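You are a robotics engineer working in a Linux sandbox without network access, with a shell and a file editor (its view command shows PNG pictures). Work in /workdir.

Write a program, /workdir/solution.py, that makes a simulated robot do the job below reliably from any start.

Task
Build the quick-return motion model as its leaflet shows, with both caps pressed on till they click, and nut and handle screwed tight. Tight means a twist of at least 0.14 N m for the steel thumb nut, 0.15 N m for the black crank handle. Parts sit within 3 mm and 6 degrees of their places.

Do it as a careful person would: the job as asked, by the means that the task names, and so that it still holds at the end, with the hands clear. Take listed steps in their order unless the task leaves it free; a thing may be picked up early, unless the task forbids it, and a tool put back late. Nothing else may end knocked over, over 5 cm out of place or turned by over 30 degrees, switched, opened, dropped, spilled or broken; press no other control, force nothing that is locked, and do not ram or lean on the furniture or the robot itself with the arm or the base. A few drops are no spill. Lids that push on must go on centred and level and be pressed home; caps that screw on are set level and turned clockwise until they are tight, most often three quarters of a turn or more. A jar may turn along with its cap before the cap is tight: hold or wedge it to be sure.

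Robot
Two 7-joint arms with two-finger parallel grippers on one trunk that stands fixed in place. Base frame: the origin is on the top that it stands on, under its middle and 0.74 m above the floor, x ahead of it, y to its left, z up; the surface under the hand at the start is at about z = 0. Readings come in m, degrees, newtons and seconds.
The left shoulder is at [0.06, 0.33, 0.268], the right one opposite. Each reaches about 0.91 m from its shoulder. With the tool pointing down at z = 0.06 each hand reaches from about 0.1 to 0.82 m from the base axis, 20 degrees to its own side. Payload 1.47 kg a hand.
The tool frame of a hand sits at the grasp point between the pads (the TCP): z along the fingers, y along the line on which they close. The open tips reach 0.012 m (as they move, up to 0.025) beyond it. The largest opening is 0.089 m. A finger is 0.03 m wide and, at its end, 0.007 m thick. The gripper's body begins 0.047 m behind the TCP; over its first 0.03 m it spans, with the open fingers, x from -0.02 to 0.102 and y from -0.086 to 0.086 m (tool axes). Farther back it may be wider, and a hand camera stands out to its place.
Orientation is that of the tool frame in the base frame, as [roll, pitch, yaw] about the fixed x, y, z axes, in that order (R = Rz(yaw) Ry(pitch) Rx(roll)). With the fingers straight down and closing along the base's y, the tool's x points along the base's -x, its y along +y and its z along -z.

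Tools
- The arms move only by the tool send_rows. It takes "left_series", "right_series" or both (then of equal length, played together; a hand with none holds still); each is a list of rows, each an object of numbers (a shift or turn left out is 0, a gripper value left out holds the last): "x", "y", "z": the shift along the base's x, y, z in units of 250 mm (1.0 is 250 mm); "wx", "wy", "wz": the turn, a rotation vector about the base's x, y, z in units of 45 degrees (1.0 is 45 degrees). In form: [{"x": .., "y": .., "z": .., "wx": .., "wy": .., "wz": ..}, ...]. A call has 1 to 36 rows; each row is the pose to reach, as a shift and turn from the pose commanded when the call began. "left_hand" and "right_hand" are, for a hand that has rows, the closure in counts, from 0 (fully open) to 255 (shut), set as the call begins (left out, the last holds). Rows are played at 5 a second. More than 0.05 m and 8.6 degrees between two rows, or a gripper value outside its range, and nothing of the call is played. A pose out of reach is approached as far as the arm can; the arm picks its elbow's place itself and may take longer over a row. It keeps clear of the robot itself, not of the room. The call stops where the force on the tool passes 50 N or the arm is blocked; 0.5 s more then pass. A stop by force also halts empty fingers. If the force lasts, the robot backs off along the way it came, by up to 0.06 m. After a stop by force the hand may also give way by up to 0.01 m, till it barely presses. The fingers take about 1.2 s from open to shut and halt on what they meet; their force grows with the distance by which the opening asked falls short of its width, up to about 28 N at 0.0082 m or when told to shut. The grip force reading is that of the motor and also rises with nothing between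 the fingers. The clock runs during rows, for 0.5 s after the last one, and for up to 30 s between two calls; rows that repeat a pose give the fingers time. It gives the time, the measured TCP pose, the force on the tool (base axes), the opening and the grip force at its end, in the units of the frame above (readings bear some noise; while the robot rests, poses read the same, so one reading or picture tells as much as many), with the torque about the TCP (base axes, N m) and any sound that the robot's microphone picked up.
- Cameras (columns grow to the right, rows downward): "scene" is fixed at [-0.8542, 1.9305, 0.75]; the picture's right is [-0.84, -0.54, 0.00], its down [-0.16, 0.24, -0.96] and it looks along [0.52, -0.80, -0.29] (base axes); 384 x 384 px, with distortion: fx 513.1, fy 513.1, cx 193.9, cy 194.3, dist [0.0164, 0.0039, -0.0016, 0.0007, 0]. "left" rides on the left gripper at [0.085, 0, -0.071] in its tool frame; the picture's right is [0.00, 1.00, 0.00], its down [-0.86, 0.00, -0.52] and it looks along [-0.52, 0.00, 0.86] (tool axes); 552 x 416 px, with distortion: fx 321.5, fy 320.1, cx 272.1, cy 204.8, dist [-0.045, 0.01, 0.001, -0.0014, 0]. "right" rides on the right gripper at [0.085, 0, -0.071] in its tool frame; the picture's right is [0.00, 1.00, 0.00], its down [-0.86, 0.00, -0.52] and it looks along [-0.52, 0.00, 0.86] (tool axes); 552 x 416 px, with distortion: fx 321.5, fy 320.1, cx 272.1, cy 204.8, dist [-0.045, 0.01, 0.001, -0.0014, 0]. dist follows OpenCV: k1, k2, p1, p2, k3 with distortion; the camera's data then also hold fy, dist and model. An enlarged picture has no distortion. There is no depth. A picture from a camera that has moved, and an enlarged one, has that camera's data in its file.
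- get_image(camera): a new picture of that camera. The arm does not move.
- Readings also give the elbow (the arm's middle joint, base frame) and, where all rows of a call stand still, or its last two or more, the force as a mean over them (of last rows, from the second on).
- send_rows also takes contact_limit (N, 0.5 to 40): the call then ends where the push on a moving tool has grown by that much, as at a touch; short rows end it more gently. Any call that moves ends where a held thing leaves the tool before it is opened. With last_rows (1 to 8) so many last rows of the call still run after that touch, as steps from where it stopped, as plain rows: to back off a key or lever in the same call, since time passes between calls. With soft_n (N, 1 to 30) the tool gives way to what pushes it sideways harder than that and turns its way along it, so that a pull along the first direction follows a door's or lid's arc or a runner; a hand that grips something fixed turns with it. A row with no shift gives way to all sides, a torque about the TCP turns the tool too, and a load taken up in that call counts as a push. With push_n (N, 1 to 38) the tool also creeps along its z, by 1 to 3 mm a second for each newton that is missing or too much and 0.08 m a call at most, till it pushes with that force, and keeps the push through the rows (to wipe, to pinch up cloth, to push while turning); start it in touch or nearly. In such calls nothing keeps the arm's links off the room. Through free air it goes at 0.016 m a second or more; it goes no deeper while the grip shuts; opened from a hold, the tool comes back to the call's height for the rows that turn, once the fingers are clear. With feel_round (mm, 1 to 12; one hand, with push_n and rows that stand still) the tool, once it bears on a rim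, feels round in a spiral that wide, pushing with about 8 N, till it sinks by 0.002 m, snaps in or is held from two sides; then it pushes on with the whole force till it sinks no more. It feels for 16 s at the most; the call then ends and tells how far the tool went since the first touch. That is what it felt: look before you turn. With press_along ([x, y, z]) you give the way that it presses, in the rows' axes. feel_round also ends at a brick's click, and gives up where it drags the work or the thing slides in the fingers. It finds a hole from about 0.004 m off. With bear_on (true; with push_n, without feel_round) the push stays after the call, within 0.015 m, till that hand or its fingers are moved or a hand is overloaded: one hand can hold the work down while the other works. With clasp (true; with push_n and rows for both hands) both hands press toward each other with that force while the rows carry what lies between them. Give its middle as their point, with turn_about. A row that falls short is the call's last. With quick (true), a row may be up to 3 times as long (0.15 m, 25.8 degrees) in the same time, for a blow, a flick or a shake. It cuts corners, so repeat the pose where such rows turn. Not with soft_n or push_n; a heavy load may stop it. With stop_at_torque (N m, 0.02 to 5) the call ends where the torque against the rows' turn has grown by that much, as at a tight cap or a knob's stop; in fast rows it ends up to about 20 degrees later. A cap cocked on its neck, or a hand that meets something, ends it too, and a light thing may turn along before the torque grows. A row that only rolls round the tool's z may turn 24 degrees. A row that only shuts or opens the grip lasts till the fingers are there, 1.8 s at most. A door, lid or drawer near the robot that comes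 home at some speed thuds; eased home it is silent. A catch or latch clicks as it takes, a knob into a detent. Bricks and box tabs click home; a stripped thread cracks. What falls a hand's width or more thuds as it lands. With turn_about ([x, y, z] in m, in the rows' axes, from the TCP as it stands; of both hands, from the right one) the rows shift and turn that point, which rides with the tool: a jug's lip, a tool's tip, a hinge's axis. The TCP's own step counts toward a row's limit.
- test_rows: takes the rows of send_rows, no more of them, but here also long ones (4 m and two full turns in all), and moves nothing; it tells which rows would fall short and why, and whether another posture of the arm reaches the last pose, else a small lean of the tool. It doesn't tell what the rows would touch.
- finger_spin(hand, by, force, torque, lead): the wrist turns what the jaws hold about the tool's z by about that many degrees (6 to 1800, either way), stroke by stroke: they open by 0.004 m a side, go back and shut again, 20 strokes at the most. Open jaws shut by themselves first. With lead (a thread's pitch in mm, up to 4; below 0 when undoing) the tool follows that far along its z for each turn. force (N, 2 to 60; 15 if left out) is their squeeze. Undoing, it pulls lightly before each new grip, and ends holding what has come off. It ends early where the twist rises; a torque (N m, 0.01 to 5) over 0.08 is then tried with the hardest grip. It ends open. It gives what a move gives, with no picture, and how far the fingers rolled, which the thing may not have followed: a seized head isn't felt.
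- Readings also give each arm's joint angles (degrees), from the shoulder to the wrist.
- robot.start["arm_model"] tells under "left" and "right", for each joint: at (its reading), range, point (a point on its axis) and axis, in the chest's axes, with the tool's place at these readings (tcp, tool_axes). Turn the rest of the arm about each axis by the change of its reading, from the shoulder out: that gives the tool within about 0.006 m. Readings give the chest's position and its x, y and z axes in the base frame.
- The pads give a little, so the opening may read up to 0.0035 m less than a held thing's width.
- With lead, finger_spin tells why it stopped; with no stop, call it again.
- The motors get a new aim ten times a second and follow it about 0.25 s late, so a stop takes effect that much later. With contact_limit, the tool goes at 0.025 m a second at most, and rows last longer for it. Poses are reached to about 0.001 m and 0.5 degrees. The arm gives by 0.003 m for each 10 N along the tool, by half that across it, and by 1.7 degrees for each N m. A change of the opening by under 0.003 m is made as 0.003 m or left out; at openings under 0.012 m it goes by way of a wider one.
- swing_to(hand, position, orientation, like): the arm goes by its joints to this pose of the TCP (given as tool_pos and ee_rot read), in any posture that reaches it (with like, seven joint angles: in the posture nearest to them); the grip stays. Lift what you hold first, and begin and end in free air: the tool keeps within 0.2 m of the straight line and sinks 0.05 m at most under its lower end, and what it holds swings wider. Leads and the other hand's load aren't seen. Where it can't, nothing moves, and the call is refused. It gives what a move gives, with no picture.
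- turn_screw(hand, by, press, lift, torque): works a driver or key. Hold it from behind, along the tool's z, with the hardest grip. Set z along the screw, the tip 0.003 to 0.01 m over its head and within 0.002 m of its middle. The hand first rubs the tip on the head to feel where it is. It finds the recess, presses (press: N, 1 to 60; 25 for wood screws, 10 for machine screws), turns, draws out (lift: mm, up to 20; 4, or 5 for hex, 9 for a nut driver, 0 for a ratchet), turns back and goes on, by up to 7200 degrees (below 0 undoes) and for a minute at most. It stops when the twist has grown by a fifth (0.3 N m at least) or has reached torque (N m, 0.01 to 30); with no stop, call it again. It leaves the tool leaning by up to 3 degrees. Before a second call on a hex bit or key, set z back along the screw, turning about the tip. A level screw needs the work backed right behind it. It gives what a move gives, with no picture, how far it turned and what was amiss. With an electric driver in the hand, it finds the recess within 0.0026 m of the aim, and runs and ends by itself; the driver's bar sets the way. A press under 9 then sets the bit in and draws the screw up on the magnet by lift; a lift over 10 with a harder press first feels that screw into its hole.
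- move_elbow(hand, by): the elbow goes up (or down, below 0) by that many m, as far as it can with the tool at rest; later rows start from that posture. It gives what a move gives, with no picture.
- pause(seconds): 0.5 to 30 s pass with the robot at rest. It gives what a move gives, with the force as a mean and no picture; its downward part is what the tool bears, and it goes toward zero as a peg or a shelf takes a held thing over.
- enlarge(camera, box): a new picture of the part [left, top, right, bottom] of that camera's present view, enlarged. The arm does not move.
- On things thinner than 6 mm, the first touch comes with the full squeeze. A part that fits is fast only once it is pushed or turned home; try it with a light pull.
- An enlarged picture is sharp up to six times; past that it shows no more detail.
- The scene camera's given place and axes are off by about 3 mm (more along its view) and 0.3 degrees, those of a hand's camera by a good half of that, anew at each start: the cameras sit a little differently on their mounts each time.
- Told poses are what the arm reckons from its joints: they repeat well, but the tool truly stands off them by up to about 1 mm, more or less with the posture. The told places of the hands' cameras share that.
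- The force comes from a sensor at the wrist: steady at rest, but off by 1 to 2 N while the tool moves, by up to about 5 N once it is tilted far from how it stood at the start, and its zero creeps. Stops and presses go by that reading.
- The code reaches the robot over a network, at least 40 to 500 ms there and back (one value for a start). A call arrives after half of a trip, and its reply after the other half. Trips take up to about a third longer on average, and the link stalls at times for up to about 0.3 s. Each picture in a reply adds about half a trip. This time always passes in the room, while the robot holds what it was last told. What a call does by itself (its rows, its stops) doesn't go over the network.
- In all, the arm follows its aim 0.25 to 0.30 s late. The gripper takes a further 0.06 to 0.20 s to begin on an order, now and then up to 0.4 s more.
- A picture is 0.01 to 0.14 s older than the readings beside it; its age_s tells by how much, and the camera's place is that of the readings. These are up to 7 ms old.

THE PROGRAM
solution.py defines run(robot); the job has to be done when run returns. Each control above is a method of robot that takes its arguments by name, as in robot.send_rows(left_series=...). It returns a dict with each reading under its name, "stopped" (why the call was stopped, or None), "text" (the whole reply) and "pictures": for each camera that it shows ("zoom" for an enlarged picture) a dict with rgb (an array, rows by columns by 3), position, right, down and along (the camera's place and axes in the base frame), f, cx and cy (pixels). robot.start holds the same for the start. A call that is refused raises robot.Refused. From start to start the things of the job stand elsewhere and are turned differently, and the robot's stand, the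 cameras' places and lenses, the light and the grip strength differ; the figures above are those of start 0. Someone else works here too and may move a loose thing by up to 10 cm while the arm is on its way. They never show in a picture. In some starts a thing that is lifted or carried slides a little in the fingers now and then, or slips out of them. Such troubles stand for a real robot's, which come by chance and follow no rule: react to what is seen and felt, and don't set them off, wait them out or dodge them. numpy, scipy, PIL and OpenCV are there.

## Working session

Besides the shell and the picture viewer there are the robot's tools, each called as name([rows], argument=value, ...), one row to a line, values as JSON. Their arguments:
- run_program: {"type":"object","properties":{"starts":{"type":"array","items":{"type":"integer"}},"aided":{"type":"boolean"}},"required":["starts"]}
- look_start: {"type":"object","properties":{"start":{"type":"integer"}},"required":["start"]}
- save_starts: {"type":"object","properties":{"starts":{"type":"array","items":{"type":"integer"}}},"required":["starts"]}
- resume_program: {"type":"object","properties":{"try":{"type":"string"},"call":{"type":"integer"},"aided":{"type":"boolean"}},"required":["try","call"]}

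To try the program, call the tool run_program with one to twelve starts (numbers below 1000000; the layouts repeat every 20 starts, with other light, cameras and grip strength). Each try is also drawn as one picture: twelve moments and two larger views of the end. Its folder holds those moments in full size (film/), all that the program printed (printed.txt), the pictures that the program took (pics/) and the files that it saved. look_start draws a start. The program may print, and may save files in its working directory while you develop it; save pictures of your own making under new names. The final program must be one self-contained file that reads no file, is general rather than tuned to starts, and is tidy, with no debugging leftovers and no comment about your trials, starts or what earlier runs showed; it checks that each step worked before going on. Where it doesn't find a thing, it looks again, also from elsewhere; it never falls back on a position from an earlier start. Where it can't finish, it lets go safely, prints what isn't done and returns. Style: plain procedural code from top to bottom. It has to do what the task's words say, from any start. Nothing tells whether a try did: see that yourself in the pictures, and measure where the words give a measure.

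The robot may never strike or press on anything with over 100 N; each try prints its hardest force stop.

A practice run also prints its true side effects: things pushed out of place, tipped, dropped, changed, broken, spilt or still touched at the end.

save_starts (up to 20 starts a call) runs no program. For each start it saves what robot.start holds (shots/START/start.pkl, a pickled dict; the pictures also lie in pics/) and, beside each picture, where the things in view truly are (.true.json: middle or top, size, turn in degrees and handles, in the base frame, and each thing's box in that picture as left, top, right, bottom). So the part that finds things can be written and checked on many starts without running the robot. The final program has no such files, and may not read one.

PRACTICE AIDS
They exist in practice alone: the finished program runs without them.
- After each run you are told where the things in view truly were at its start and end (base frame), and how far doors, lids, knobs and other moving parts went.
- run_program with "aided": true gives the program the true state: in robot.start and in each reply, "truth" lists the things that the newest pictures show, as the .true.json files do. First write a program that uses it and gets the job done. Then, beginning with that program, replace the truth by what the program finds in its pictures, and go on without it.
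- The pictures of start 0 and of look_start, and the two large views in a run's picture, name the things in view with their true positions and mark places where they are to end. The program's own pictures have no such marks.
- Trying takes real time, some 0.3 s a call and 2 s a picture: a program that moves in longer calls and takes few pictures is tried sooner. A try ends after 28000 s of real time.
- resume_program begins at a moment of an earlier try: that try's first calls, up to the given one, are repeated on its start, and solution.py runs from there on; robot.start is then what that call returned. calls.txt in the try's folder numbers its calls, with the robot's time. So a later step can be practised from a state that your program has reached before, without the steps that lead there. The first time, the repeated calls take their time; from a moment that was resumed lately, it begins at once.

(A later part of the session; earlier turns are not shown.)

View /workdir/v/a.png

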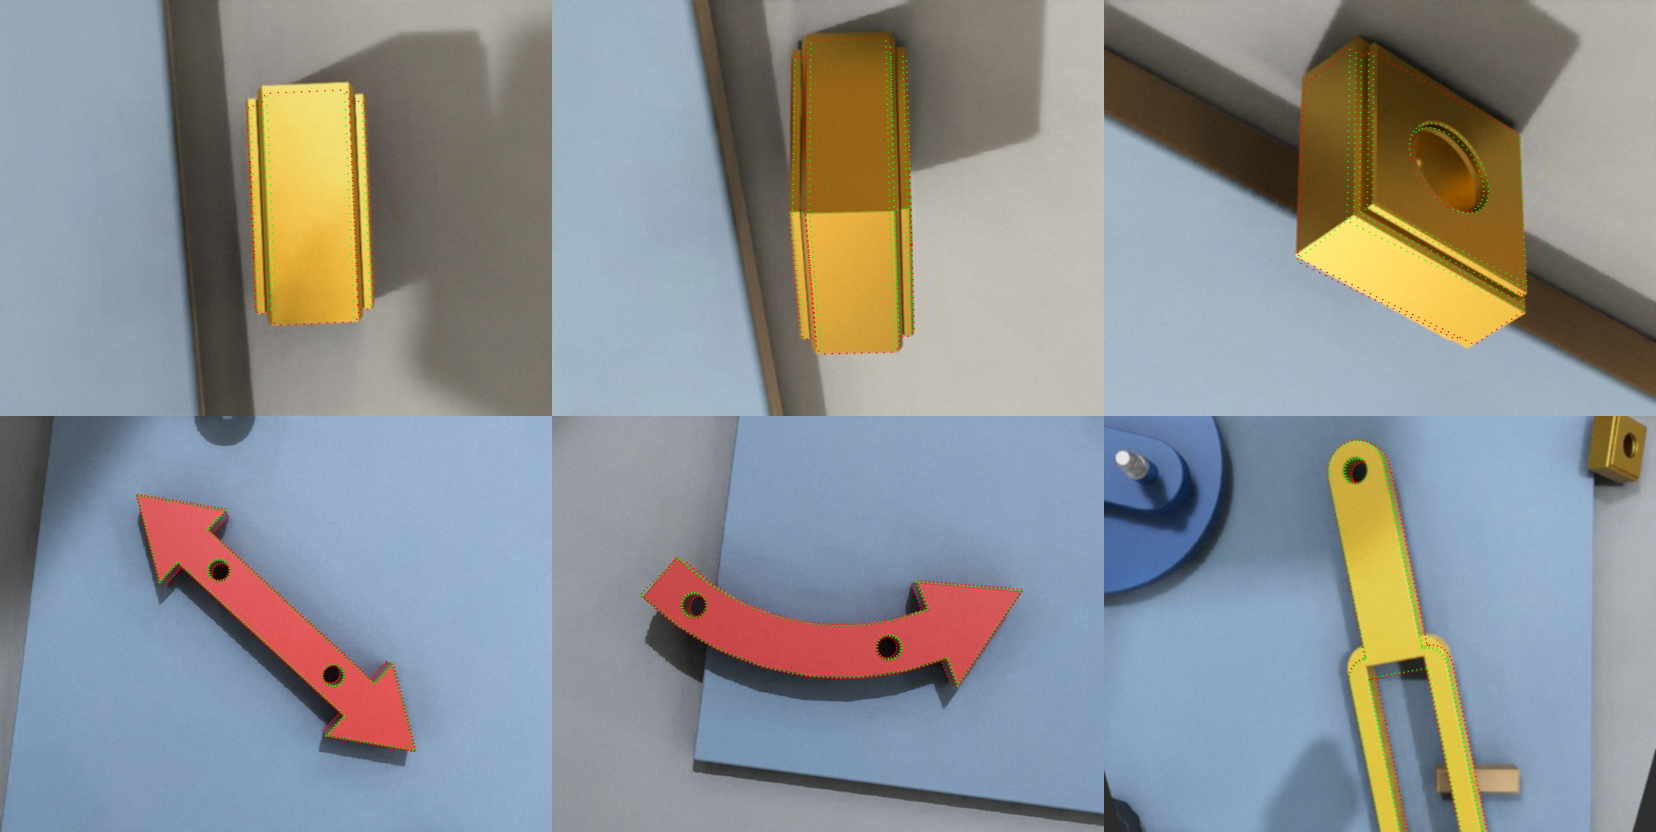

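View /workdir/v/b.png

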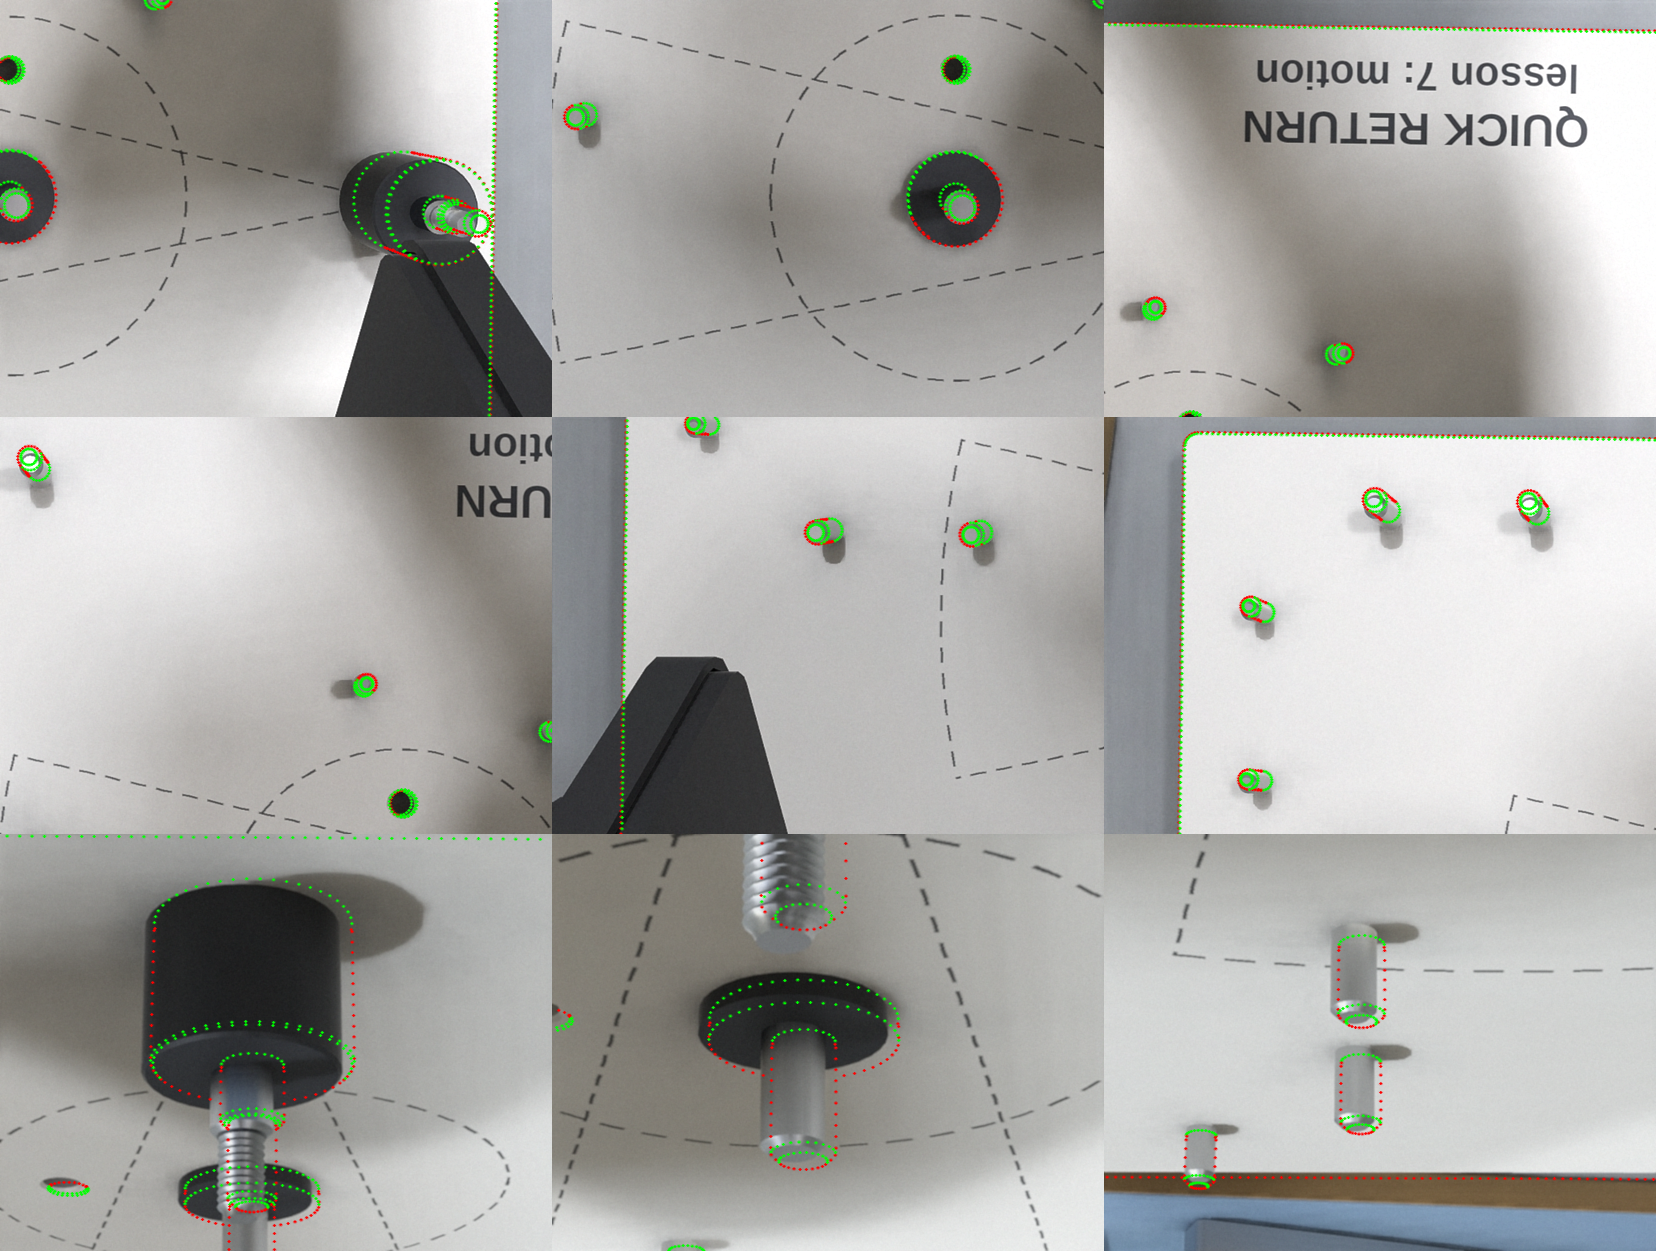

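```bash
cd /workdir && ls -R src dev | head -50 && cat src/10_geom.py
```

```text
dev:
base.py
c1.py
c2.py
cal.py
m.py
par.py

src:
10_geom.py
30_fit.py
"""Builds the quick-return motion model. Lengths are in mm, angles in degrees, poses are 4 x 4 matrices."""
import itertools
from types import SimpleNamespace as Record

import cv2
import numpy as np
from scipy.spatial import cKDTree
from scipy.spatial.transform import Rotation

X, Y, Z = np.eye(3)


# ---------------------------------------------------------------- poses

def unit(v):
    v = np.asarray(v, float)
    return v / np.maximum(np.linalg.norm(v, axis=-1, keepdims=True), 1e-12)


def turn(axis, angle):
    return Rotation.from_rotvec(unit(axis) * angle, degrees=True).as_matrix()


def pose(position=(0, 0, 0), axes=np.eye(3)):
    result = np.eye(4)
    result[:3, :3], result[:3, 3] = axes, position
    return result


def inverse(frame):
    return pose(-frame[:3, :3].T @ frame[:3, 3], frame[:3, :3].T)


def place(frame, points):
    return np.asarray(points, float) @ frame[:3, :3].T + frame[:3, 3]


def shifted(frame, shift):
    return pose(frame[:3, 3] + shift, frame[:3, :3])


def turned_about(frame, point, rotation):
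    return pose(point + rotation @ (frame[:3, 3] - point), rotation @ frame[:3, :3])


def angle_between(a, b):
    return float(np.degrees(np.arccos(np.clip(unit(a) @ unit(b), -1, 1))))


def turn_size(rotation):
    return float(np.degrees(np.arccos(np.clip((np.trace(rotation) - 1) / 2, -1, 1))))


def turn_onto(a, b):
    """The smallest rotation that takes direction a to direction b."""
    axis = np.cross(a, b)
    if np.linalg.norm(axis) < 1e-9:
        axis = np.cross(a, X if abs(a[0]) < 0.9 else Y)
    return turn(axis, angle_between(a, b))


def heading(direction):
    return float(np.degrees(np.arctan2(direction[1], direction[0])))


# ---------------------------------------------------------------- shapes

def arc(centre, radius, first, last, count):
    angles = np.radians(np.linspace(first, last, count))
    return np.c_[centre[0] + radius * np.cos(angles), centre[1] + radius * np.sin(angles)]


def rectangle(length, width, radius=0.0):
    """A counter-clockwise outline with rounded corners."""
    x, y = length / 2 - radius + 1e-3, width / 2 - radius + 1e-3
    count = 1 if radius == 0 else 4 if radius < 3 else 9
    corners = [(x, y), (-x, y), (-x, -y), (x, -y)]
    return np.vstack([arc(c, radius, 90 * i, 90 * i + 90, count) for i, c in enumerate(corners)])


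def bevelled(bottom, top, bevel, grow=0.0):
    return [(grow - bevel, bottom), (grow, bottom + bevel), (grow, top - bevel), (grow - bevel, top)]


def solid(outline, profile, colour, at=(0, 0), ends=(-1, 1), hole=False):
    """An outline swept along z. The profile lists (growth, z); without an outline the growth is a radius.

    ends tells which way the faces look that adjoin the first and the last ring.
    """
    body = Record(profile=np.array(profile, float), colour=colour, at=np.array(at, float), ends=ends, hole=hole,
                  round=outline is None)
    if body.round:
        count = 96 if body.profile[:, 0].max() > 20 else 48 if body.profile[:, 0].max() > 5 else 24
        body.corners = np.zeros((count, 2))
        body.sides = arc((0, 0), 1, 180 / count, 360 + 180 / count, count + 1)[:-1]
    else:
        body.corners = np.array(outline, float)
        body.sides = unit(np.roll(body.corners, -1, 0) - body.corners) @ [[0, -1], [1, 0]]
        body.origin = body.corners.min(0) - 3
        body.grid = max(0.1, np.ptp(body.corners, axis=0).max() / 1000)
        size = np.ceil((body.corners.max(0) + 3 - body.origin) / body.grid).astype(int)
        filled = np.zeros(size[::-1], np.uint8)
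        cv2.fillPoly(filled, [np.round((body.corners - body.origin) / body.grid * 16).astype(np.int32)], 1, shift=4)
        body.distance = body.grid * (cv2.distanceTransform(1 - filled, cv2.DIST_L2, 5)
                                     - cv2.distanceTransform(filled, cv2.DIST_L2, 5) + filled)
    before = np.roll(body.sides, 1, 0)
    body.mitre = (body.sides + before) / (1 + (body.sides * before).sum(1, keepdims=True))
    return body


def peg(radius, bottom, top, at=(0, 0), bevel=1.0):
    return solid(None, [(radius, bottom), (radius, top - bevel), (radius - bevel, top)], "steel", at, (1, 1))


def bore(radius, bottom, top, at=(0, 0), bevel=0.3):
    return solid(None, bevelled(bottom, top, bevel, 0) * np.array([-1, 1]) + [radius, 0], None, at, hole=True)


def within(body, points, margin):
    """Which points lie inside the body, grown by the margin."""
    z = points[..., 2]
    found = (z > body.profile[0, 1] - margin) & (z < body.profile[-1, 1] + margin)
    flat = points[found][:, :2] - body.at
    if body.round:
        distance = np.hypot(flat[:, 0], flat[:, 1])
    else:
        cell = np.clip(np.round((flat - body.origin) / body.grid), 0, np.array(body.distance.shape[::-1]) - 1)
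        distance = body.distance[cell[:, 1].astype(int), cell[:, 0].astype(int)]
    found[found] = distance < np.interp(z[found], body.profile[:, 1], body.profile[:, 0]) + margin
    return found


def inside(bodies, points, margin=0.0):
    found = np.zeros(points.shape[:-1], bool)
    for body in bodies:
        if not body.hole:
            found |= within(body, points, margin)
    for body in bodies:
        if body.hole:
            found &= ~within(body, points, -margin + 0.02)
    return found


def spread(starts, ends, step):
    """Points along segments, with the number of each point's segment and the length that it stands for."""
    lengths = np.linalg.norm(ends - starts, axis=1)
    counts = np.where(lengths > 0.01, np.maximum(np.round(lengths / step), 1), 0).astype(int)
    index = np.repeat(np.arange(len(starts)), counts)
    share = (np.arange(len(index)) - (np.cumsum(counts) - counts)[index] + 0.5) / counts[index]
    return starts[index] + share[:, None] * (ends - starts)[index], index, lengths[index] / counts[index]


def edges_and_skin(body, step):
    """Rows of (point, tangent, two face normals, length) along the edges, and of (point, normal) on the faces."""
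    count, edges, skin = len(body.corners), [], []
    rings = [np.c_[body.at + body.corners + grow * body.mitre, np.full(count, z)] for grow, z in body.profile]
    faces = [np.tile(Z * body.ends[0], (count, 1))]
    for grow, rise in np.diff(body.profile, axis=0):
        faces.append(unit(np.c_[rise * body.sides, np.full(count, -grow)]) * (-1 if body.hole else 1))
    faces.append(np.tile(Z * body.ends[1], (count, 1)))
    for k, ring in enumerate(rings):
        ahead = np.roll(ring, -1, 0)
        points, i, length = spread(ring, ahead, step)
        edges.append(np.c_[points, unit(ahead - ring)[i], faces[k][i], faces[k + 1][i], length])
        if k + 1 < len(rings):
            upper = rings[k + 1]
            points, i, length = spread(ring, upper, step)
            edges.append(np.c_[points, unit(upper - ring)[i], faces[k + 1][i], faces[k + 1][i - 1], length])
            levels = max(1, round(np.linalg.norm(upper - ring, axis=1).mean() / step))
            for share in (np.arange(levels) + 0.5) / levels:
                level = ring + share * (upper - ring)
                points, i, length = spread(level, np.roll(level, -1, 0), step)
                keep = np.diff(np.floor(np.cumsum(length) / step), prepend=0) > 0
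                skin.append(np.c_[points, faces[k + 1][i]][keep])
    for ring, sign, end in ((rings[0], -1, body.ends[0]), (rings[-1], 1, body.ends[1])):
        if sign == end and not body.hole:
            spans = [np.arange(lo + step / 3, hi, step) for lo, hi in zip(ring.min(0)[:2], ring.max(0)[:2])]
            points = np.array(np.meshgrid(*spans, [ring[0, 2]])).reshape(3, -1).T
            points = points[within(body, points - 0.01 * sign * Z, 0.0)]
            skin.append(np.c_[points, np.tile(Z * sign, (len(points), 1))])
    return np.vstack(edges), np.vstack(skin)


def shape(bodies, step):
    """A model to fit to pictures and to check for collisions."""
    edges, skin, edge_colours, skin_colours = [], [], [], []
    for body in bodies:
        e, s = edges_and_skin(body, step)
        e = e[~inside(bodies, e[:, :3] + 0.3 * unit(e[:, 6:9] + e[:, 9:12]))]
        s = s[~inside(bodies, s[:, :3] + 0.3 * s[:, 3:]) & inside(bodies, s[:, :3] - 0.3 * s[:, 3:])]
        edges.append(e)
        skin.append(s)
        edge_colours += [body.colour == bodies[0].colour] * len(e)
        skin_colours += [body.colour == bodies[0].colour] * len(s)
    edges, skin = np.vstack(edges), np.vstack(skin)
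    low, high = edges[:, :3].min(0), edges[:, :3].max(0)
    return Record(bodies=bodies, colour=bodies[0].colour, step=step, centre=(low + high) / 2,
                  radius=float(np.linalg.norm(edges[:, :3] - (low + high) / 2, axis=1).max()),
                  edge=edges[:, :3], tangent=edges[:, 3:6], face_a=edges[:, 6:9], face_b=edges[:, 9:12],
                  length=edges[:, 12], crease=(edges[:, 6:9] * edges[:, 9:12]).sum(1) < 0.88,
                  edge_coloured=np.array(edge_colours), skin=skin[:, :3], normal=skin[:, 3:],
                  skin_coloured=np.array(skin_colours))
```

```bash
cd /workdir && cat src/30_fit.py && cat dev/base.py && cat dev/cal.py
```

```text
# ---------------------------------------------------------------- fitting shapes to pictures

TO_OPPONENT = np.array([[0.3, 0.45, 0.25], [0.8, -0.8, 0.0], [0.4, 0.4, -0.8]], np.float32)


def make_view(rgb, camera, focal, centre, free=None):
    """A pinhole picture. camera is its pose (right, down, along); free marks the pixels that show the scene."""
    return Record(rgb=rgb, camera=camera, focal=focal, centre=np.array(centre, float), slopes={}, likeness={},
                  free=np.ones(rgb.shape[:2], np.uint8) if free is None else free)


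def project(view, points):
    local = (points - view.camera[:3, 3]) @ view.camera[:3, :3]
    depth = np.maximum(local[..., 2], 1.0)
    return view.centre + view.focal * local[..., :2] / depth[..., None], depth


def sample(image, pixels):
    grid = pixels.astype(np.float32)
    if grid.ndim == 2:
        return sample(image, grid[:, None])[:, 0]
    return cv2.remap(image, grid, None, cv2.INTER_LINEAR, borderMode=cv2.BORDER_CONSTANT, borderValue=0)


def slopes(view, level):
    """Gradients of brightness and two colour differences, and the brightness, on a picture halved level times."""
    if level not in view.slopes:
        image = view.rgb.astype(np.float32) @ TO_OPPONENT.T
        for _ in range(level):
            image = cv2.pyrDown(image)
        image = cv2.GaussianBlur(image, (0, 0), 0.8 if level == 0 else 0.5)
        view.slopes[level] = (cv2.Scharr(image, -1, 1, 0) / 32, cv2.Scharr(image, -1, 0, 1) / 32,
                              cv2.GaussianBlur(image[..., 0], (0, 0), 2.0))
    return view.slopes[level]


def hidden(model, points, eye):
    """Which points of the model's own frame lie behind the model as seen from the eye."""
    reach = np.r_[np.geomspace(0.5, 8, 8), np.arange(10, min(2 * model.radius, 80), 3.0)]
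    return inside(model.bodies, points[:, None] + unit(eye - points)[:, None] * reach[:, None], -0.1).any(1)


def visible(model, frame, view, points, others):
    """Which points of the model's frame show in the view, past the model itself and the other things."""
    world = place(frame, points)
    pixels = project(view, world)[0]
    shown = sample(view.free, pixels) > 0 if len(points) else np.zeros(0, bool)
    for cover, where in [(model, frame), *others]:
        back = inverse(where)
        shown[shown] = ~hidden(cover, place(back, world[shown]), place(back, view.camera[:3, 3]))
    return shown


def edges_in_view(model, frame, view, others=(), most=500):
    """The numbers of the edge points that show, and which of them are on the outline."""
    sight = place(inverse(frame), view.camera[:3, 3]) - model.edge
    a, b = (sight * model.face_a).sum(1) > 0, (sight * model.face_b).sum(1) > 0
    end_on = np.abs((unit(sight) * model.tangent).sum(1)) > 0.97
    index = np.flatnonzero(((a != b) | (a & model.crease)) & ~end_on)
    index = index[sample(view.free, project(view, place(frame, model.edge[index]))[0]) > 0] if len(index) else index
    index = index[::1 + len(index) // (2 * most)]
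    lifted = model.edge[index] + 0.15 * unit(model.face_a[index] + model.face_b[index])
    index = index[visible(model, frame, view, lifted, others)]
    return index, (a != b)[index]


def match_edges(model, frame, view, index, reach):
    """Looks across each edge point for the picture's nearest clear edge, up to about reach mm away."""
    points = place(frame, model.edge[index])
    pixels, depth = project(view, points)
    run = project(view, points + 0.1 * model.tangent[index] @ frame[:3, :3].T)[0] - pixels
    along = unit(run)
    across = along @ [[0, -1], [1, 0]]
    scale = view.focal / np.median(depth)
    level = int(np.clip(np.log2(max(reach * scale / 4, 1)), 0, 3))
    span = max(reach * scale / 2 ** level, 2.0)
    offsets = np.arange(-np.ceil(span) - 1, np.ceil(span) + 1.1, 1.0)
    grid = pixels[:, None] / 2 ** level + offsets[:, None] * across[:, None]
    gx, gy, bright = slopes(view, level)
    gx, gy = sample(gx, grid), sample(gy, grid)
    normal, tangent = across.astype(np.float32)[:, None, None], along.astype(np.float32)[:, None, None]
    crossing = np.linalg.norm(gx * normal[..., 0] + gy * normal[..., 1], axis=2)
    running = np.linalg.norm(gx * tangent[..., 0] + gy * tangent[..., 1], axis=2)
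    floor = 1.2 + 0.012 * sample(bright, pixels / 2 ** level)[:, None]
    clear = np.maximum(crossing - 1.5 * running - 0.3 * floor, 0)
    clear = clear / (clear + floor)
    peak = (crossing[:, 1:-1] >= crossing[:, :-2]) & (crossing[:, 1:-1] > crossing[:, 2:])
    merit = peak * clear[:, 1:-1] * np.exp(-0.5 * (offsets[1:-1] / (0.7 * span)) ** 2)
    rows, best = np.arange(len(index)), merit.argmax(1) + 1
    left, mid, right = crossing[rows, best - 1], crossing[rows, best], crossing[rows, best + 1]
    fine = np.clip(0.5 * (left - right) / np.minimum(left - 2 * mid + right, -1e-6), -0.5, 0.5)
    sight = (pixels - view.centre) / view.focal
    direction = np.c_[across, -(across * sight).sum(1)] @ view.camera[:3, :3].T
    return Record(points=points, direction=direction, clear=clear[rows, best] * (merit.max(1) > 0),
                  miss=(offsets[best] + fine) * 2 ** level * depth / view.focal, scale=scale,
                  length=model.length[index] * np.linalg.norm(run, axis=1) * depth / view.focal * 10)


def refine(model, frame, views, reaches, others=(), prior=None):
    """Moves the pose till the model's edges lie on the pictures' edges.

    prior is (pose, 6 x 6 stiffness) for the shift of the model's centre and its turn in radians.
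    """
    for reach in reaches:
        shown = [(view, *edges_in_view(model, frame, view, others)) for view in views]
        for _ in range(3):
            centre = place(frame, model.centre)
            rows, misses, weights = [np.zeros((0, 6))], [[]], [[]]
            for view, index, outline in shown:
                if len(index) > 5:
                    m = match_edges(model, frame, view, index, reach)
                    rows.append(np.c_[m.direction, np.cross(m.points - centre, m.direction)])
                    misses.append(m.miss)
                    weights.append(m.clear * np.minimum(m.length, 1.0) * np.where(outline, 1.0, 0.6))
            rows, misses, weights = np.vstack(rows), np.concatenate(misses), np.concatenate(weights)
            stiffness, pull = np.diag([0.05] * 3 + [0.05 * model.radius ** 2] * 3), np.zeros(6)
            if prior is not None:
                stiffness = stiffness + prior[1]
                pull = prior[1] @ np.r_[place(prior[0], model.centre) - centre,
                                        Rotation.from_matrix(prior[0][:3, :3] @ frame[:3, :3].T).as_rotvec()]
            step = np.zeros(6)
            for softness in (0.6, 0.35, 0.25):
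                robust = weights / (1 + ((misses - rows @ step) / (softness * reach)) ** 2) ** 2
                step = np.linalg.solve(rows.T * robust @ rows + stiffness, rows.T * robust @ misses + pull)
            frame = shifted(turned_about(frame, centre, Rotation.from_rotvec(step[3:]).as_matrix()), step[:3])
            if np.linalg.norm(step[:3]) + model.radius * np.linalg.norm(step[3:]) < 0.08 * reach:
                break
    return frame
import numpy as np, cv2, pickle
from scipy.spatial.transform import Rotation as Rot
def pose(r,h): return np.array(r[h+'_tool_pos']), Rot.from_euler('xyz',r[h+'_ee_rot'],degrees=True).as_matrix()
def down(yaw=0,pitch=0,roll=0):
    return (Rot.from_euler('z',yaw,degrees=True)*Rot.from_euler('y',-pitch,degrees=True)*Rot.from_euler('x',roll,degrees=True)).as_matrix()@np.diag([-1.,1,-1])
class S: pass
def go(robot,h,p,R,hand=None,**kw):
    p0,R0=pose(S.r,h)
    d=np.array(p)-p0; w=Rot.from_matrix(R@R0.T).as_rotvec(degrees=True)
    n=int(max(1,np.ceil(np.linalg.norm(d)/0.04),np.ceil(np.linalg.norm(w)/8)))
    rows=[dict(zip(['x','y','z','wx','wy','wz'],map(float,np.r_[d/0.25,w/45]*(i+1)/n))) for i in range(n)]
    a={h+'_series':rows}
    if hand is not None: a[h+'_hand']=hand
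    S.r=robot.send_rows(**a,**kw)
    return S.r
CAM=np.array([0.085,0,-0.071])
def proj(pic,P):
    d=np.array(P)-pic['position']; z=d@pic['along']
    return np.array([pic['cx']+pic['f']*(d@pic['right'])/z,pic['cy']+pic['f']*(d@pic['down'])/z]),z
def zoom(robot,h,pic,P,half):
    u,z=proj(pic,P); a=half*pic['f']/z
    return robot.enlarge(camera=h,box=[float(u[0]-a),float(u[1]-a*.75),float(u[0]+a),float(u[1]+a*.75)])
def view(robot,h,P,half,yaw,pitch,d=0.21):
    R=down(yaw,pitch); al=R@np.array([-0.517,0,0.856])
    r=go(robot,h,np.array(P)-al*d-R@CAM,R)
    print(np.round(np.array(r[h+'_tool_pos'])-(np.array(P)-al*d-R@CAM),4),r['stopped'])
    a=half*321.5/d
    return robot.enlarge(camera=h,box=[272-a,205-a*.75,272+a,205+a*.75])
def fk(m,q):
    R=np.eye(3); t=np.zeros(3); pts=[]; axs=[]
    for a,p,q0,qi in zip(np.array(m['axis']),np.array(m['point']),m['at'],q):
        a=a/np.linalg.norm(a)
        pts.append(R@p+t); axs.append(R@a)
        Ri=Rot.from_rotvec(a*np.radians(qi-q0)).as_matrix()
        t=t+R@(p-Ri@p); R=R@Ri
    c=np.array([0,0,0.268])
    return R@np.array(m['tcp'])+t+c, R@np.array(m['tool_axes']).T, np.array(pts)+c, np.array(axs)
def ik(m,p,R,q0,j3=0):
    q=np.array(q0,float); q[2]=j3; fr=[0,1,3,4,5,6]
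    for i in range(100):
        P,RR,pts,axs=fk(m,q)
        e=np.r_[p-P,0.3*Rot.from_matrix(R@RR.T).as_rotvec()]
        if np.linalg.norm(e)<1e-5: break
        J=np.vstack([np.cross(axs,P-pts).T,0.3*axs.T])[:,fr]
        d=np.degrees(np.linalg.solve(J.T@J+1e-4*np.eye(6),J.T@e)); q[fr]+=d/max(1,abs(d).max()/20)
    return (q+180)%360-180
def swing(robot,h,p,R,j3=0):
    q=ik(robot.start['arm_model'][h],np.array(p),R,[30,0,0,80,0,80,0],j3)
    try:
        S.r=robot.swing_to(hand=h,position=list(map(float,p)),orientation=list(map(float,Rot.from_matrix(R).as_euler('xyz',degrees=True))),like=list(map(float,q)))
    except robot.Refused as e:
        print('refused',p,q.round(),e); return None
    print('swing',h,np.round(p,3),q.round(),S.r[h+'_joint angles'],S.r['time'],np.round(np.array(S.r[h+'_tool_pos'])-p,4),S.r['stopped'])
    return S.r
def which(robot):
    for s in range(20):
        st=pickle.load(open(f'/workdir/shots/{s}/start.pkl','rb'))
        if np.abs(np.array(st['left_tool_pos'])-robot.start['left_tool_pos']).max()<0.002: return s
def sview(robot,h,P,half,yaw,pitch,d=0.21):
    R=down(yaw,pitch); al=R@np.array([-0.517,0,0.856])
    if swing(robot,h,np.array(P)-al*d-R@CAM,R) is None: return
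    robot.pause(seconds=0.5)
    a=half*321.5/d
    return robot.enlarge(camera=h,box=[272-a,205-a*.75,272+a,205+a*.75])
import json,glob,sys
for f in ['10_geom','30_fit']: exec(open(f'/workdir/src/{f}.py').read())
def load(png):
    j=json.load(open(png[:-4]+'.json')); rgb=cv2.imread(png)[:,:,::-1].copy()
    R=Rotation.from_matrix(np.array([j['right'],j['down'],j['along']]).T).as_matrix()
    return make_view(rgb,pose(np.array(j['position'])*1000,R),j['f'],(j['cx'],j['cy']))
def draw(view,items,k=2,others=()):
    im=cv2.resize(view.rgb[:,:,::-1],None,fx=k,fy=k,interpolation=cv2.INTER_CUBIC)
    for model,T in items:
        idx,out=edges_in_view(model,T,view,others,most=3000)
        px=(project(view,place(T,model.edge[idx]))[0]+0.5)*k-0.5
        for p,o in zip(px,out): cv2.circle(im,(int(round(p[0]*16)),int(round(p[1]*16))),14,(0,0,255) if o else (0,255,0),-1,cv2.LINE_AA,4)
    return im
def back(view,px,z):
    d=view.camera[:3,:3]@np.r_[(np.array(px,float)-view.centre)/view.focal,1]; c=view.camera[:3,3]
    return c+d*(z-c[2])/d[2]
def Zs(run): return sorted(glob.glob(f'/workdir/runs/{run}/pics/*zoom.png'))
```

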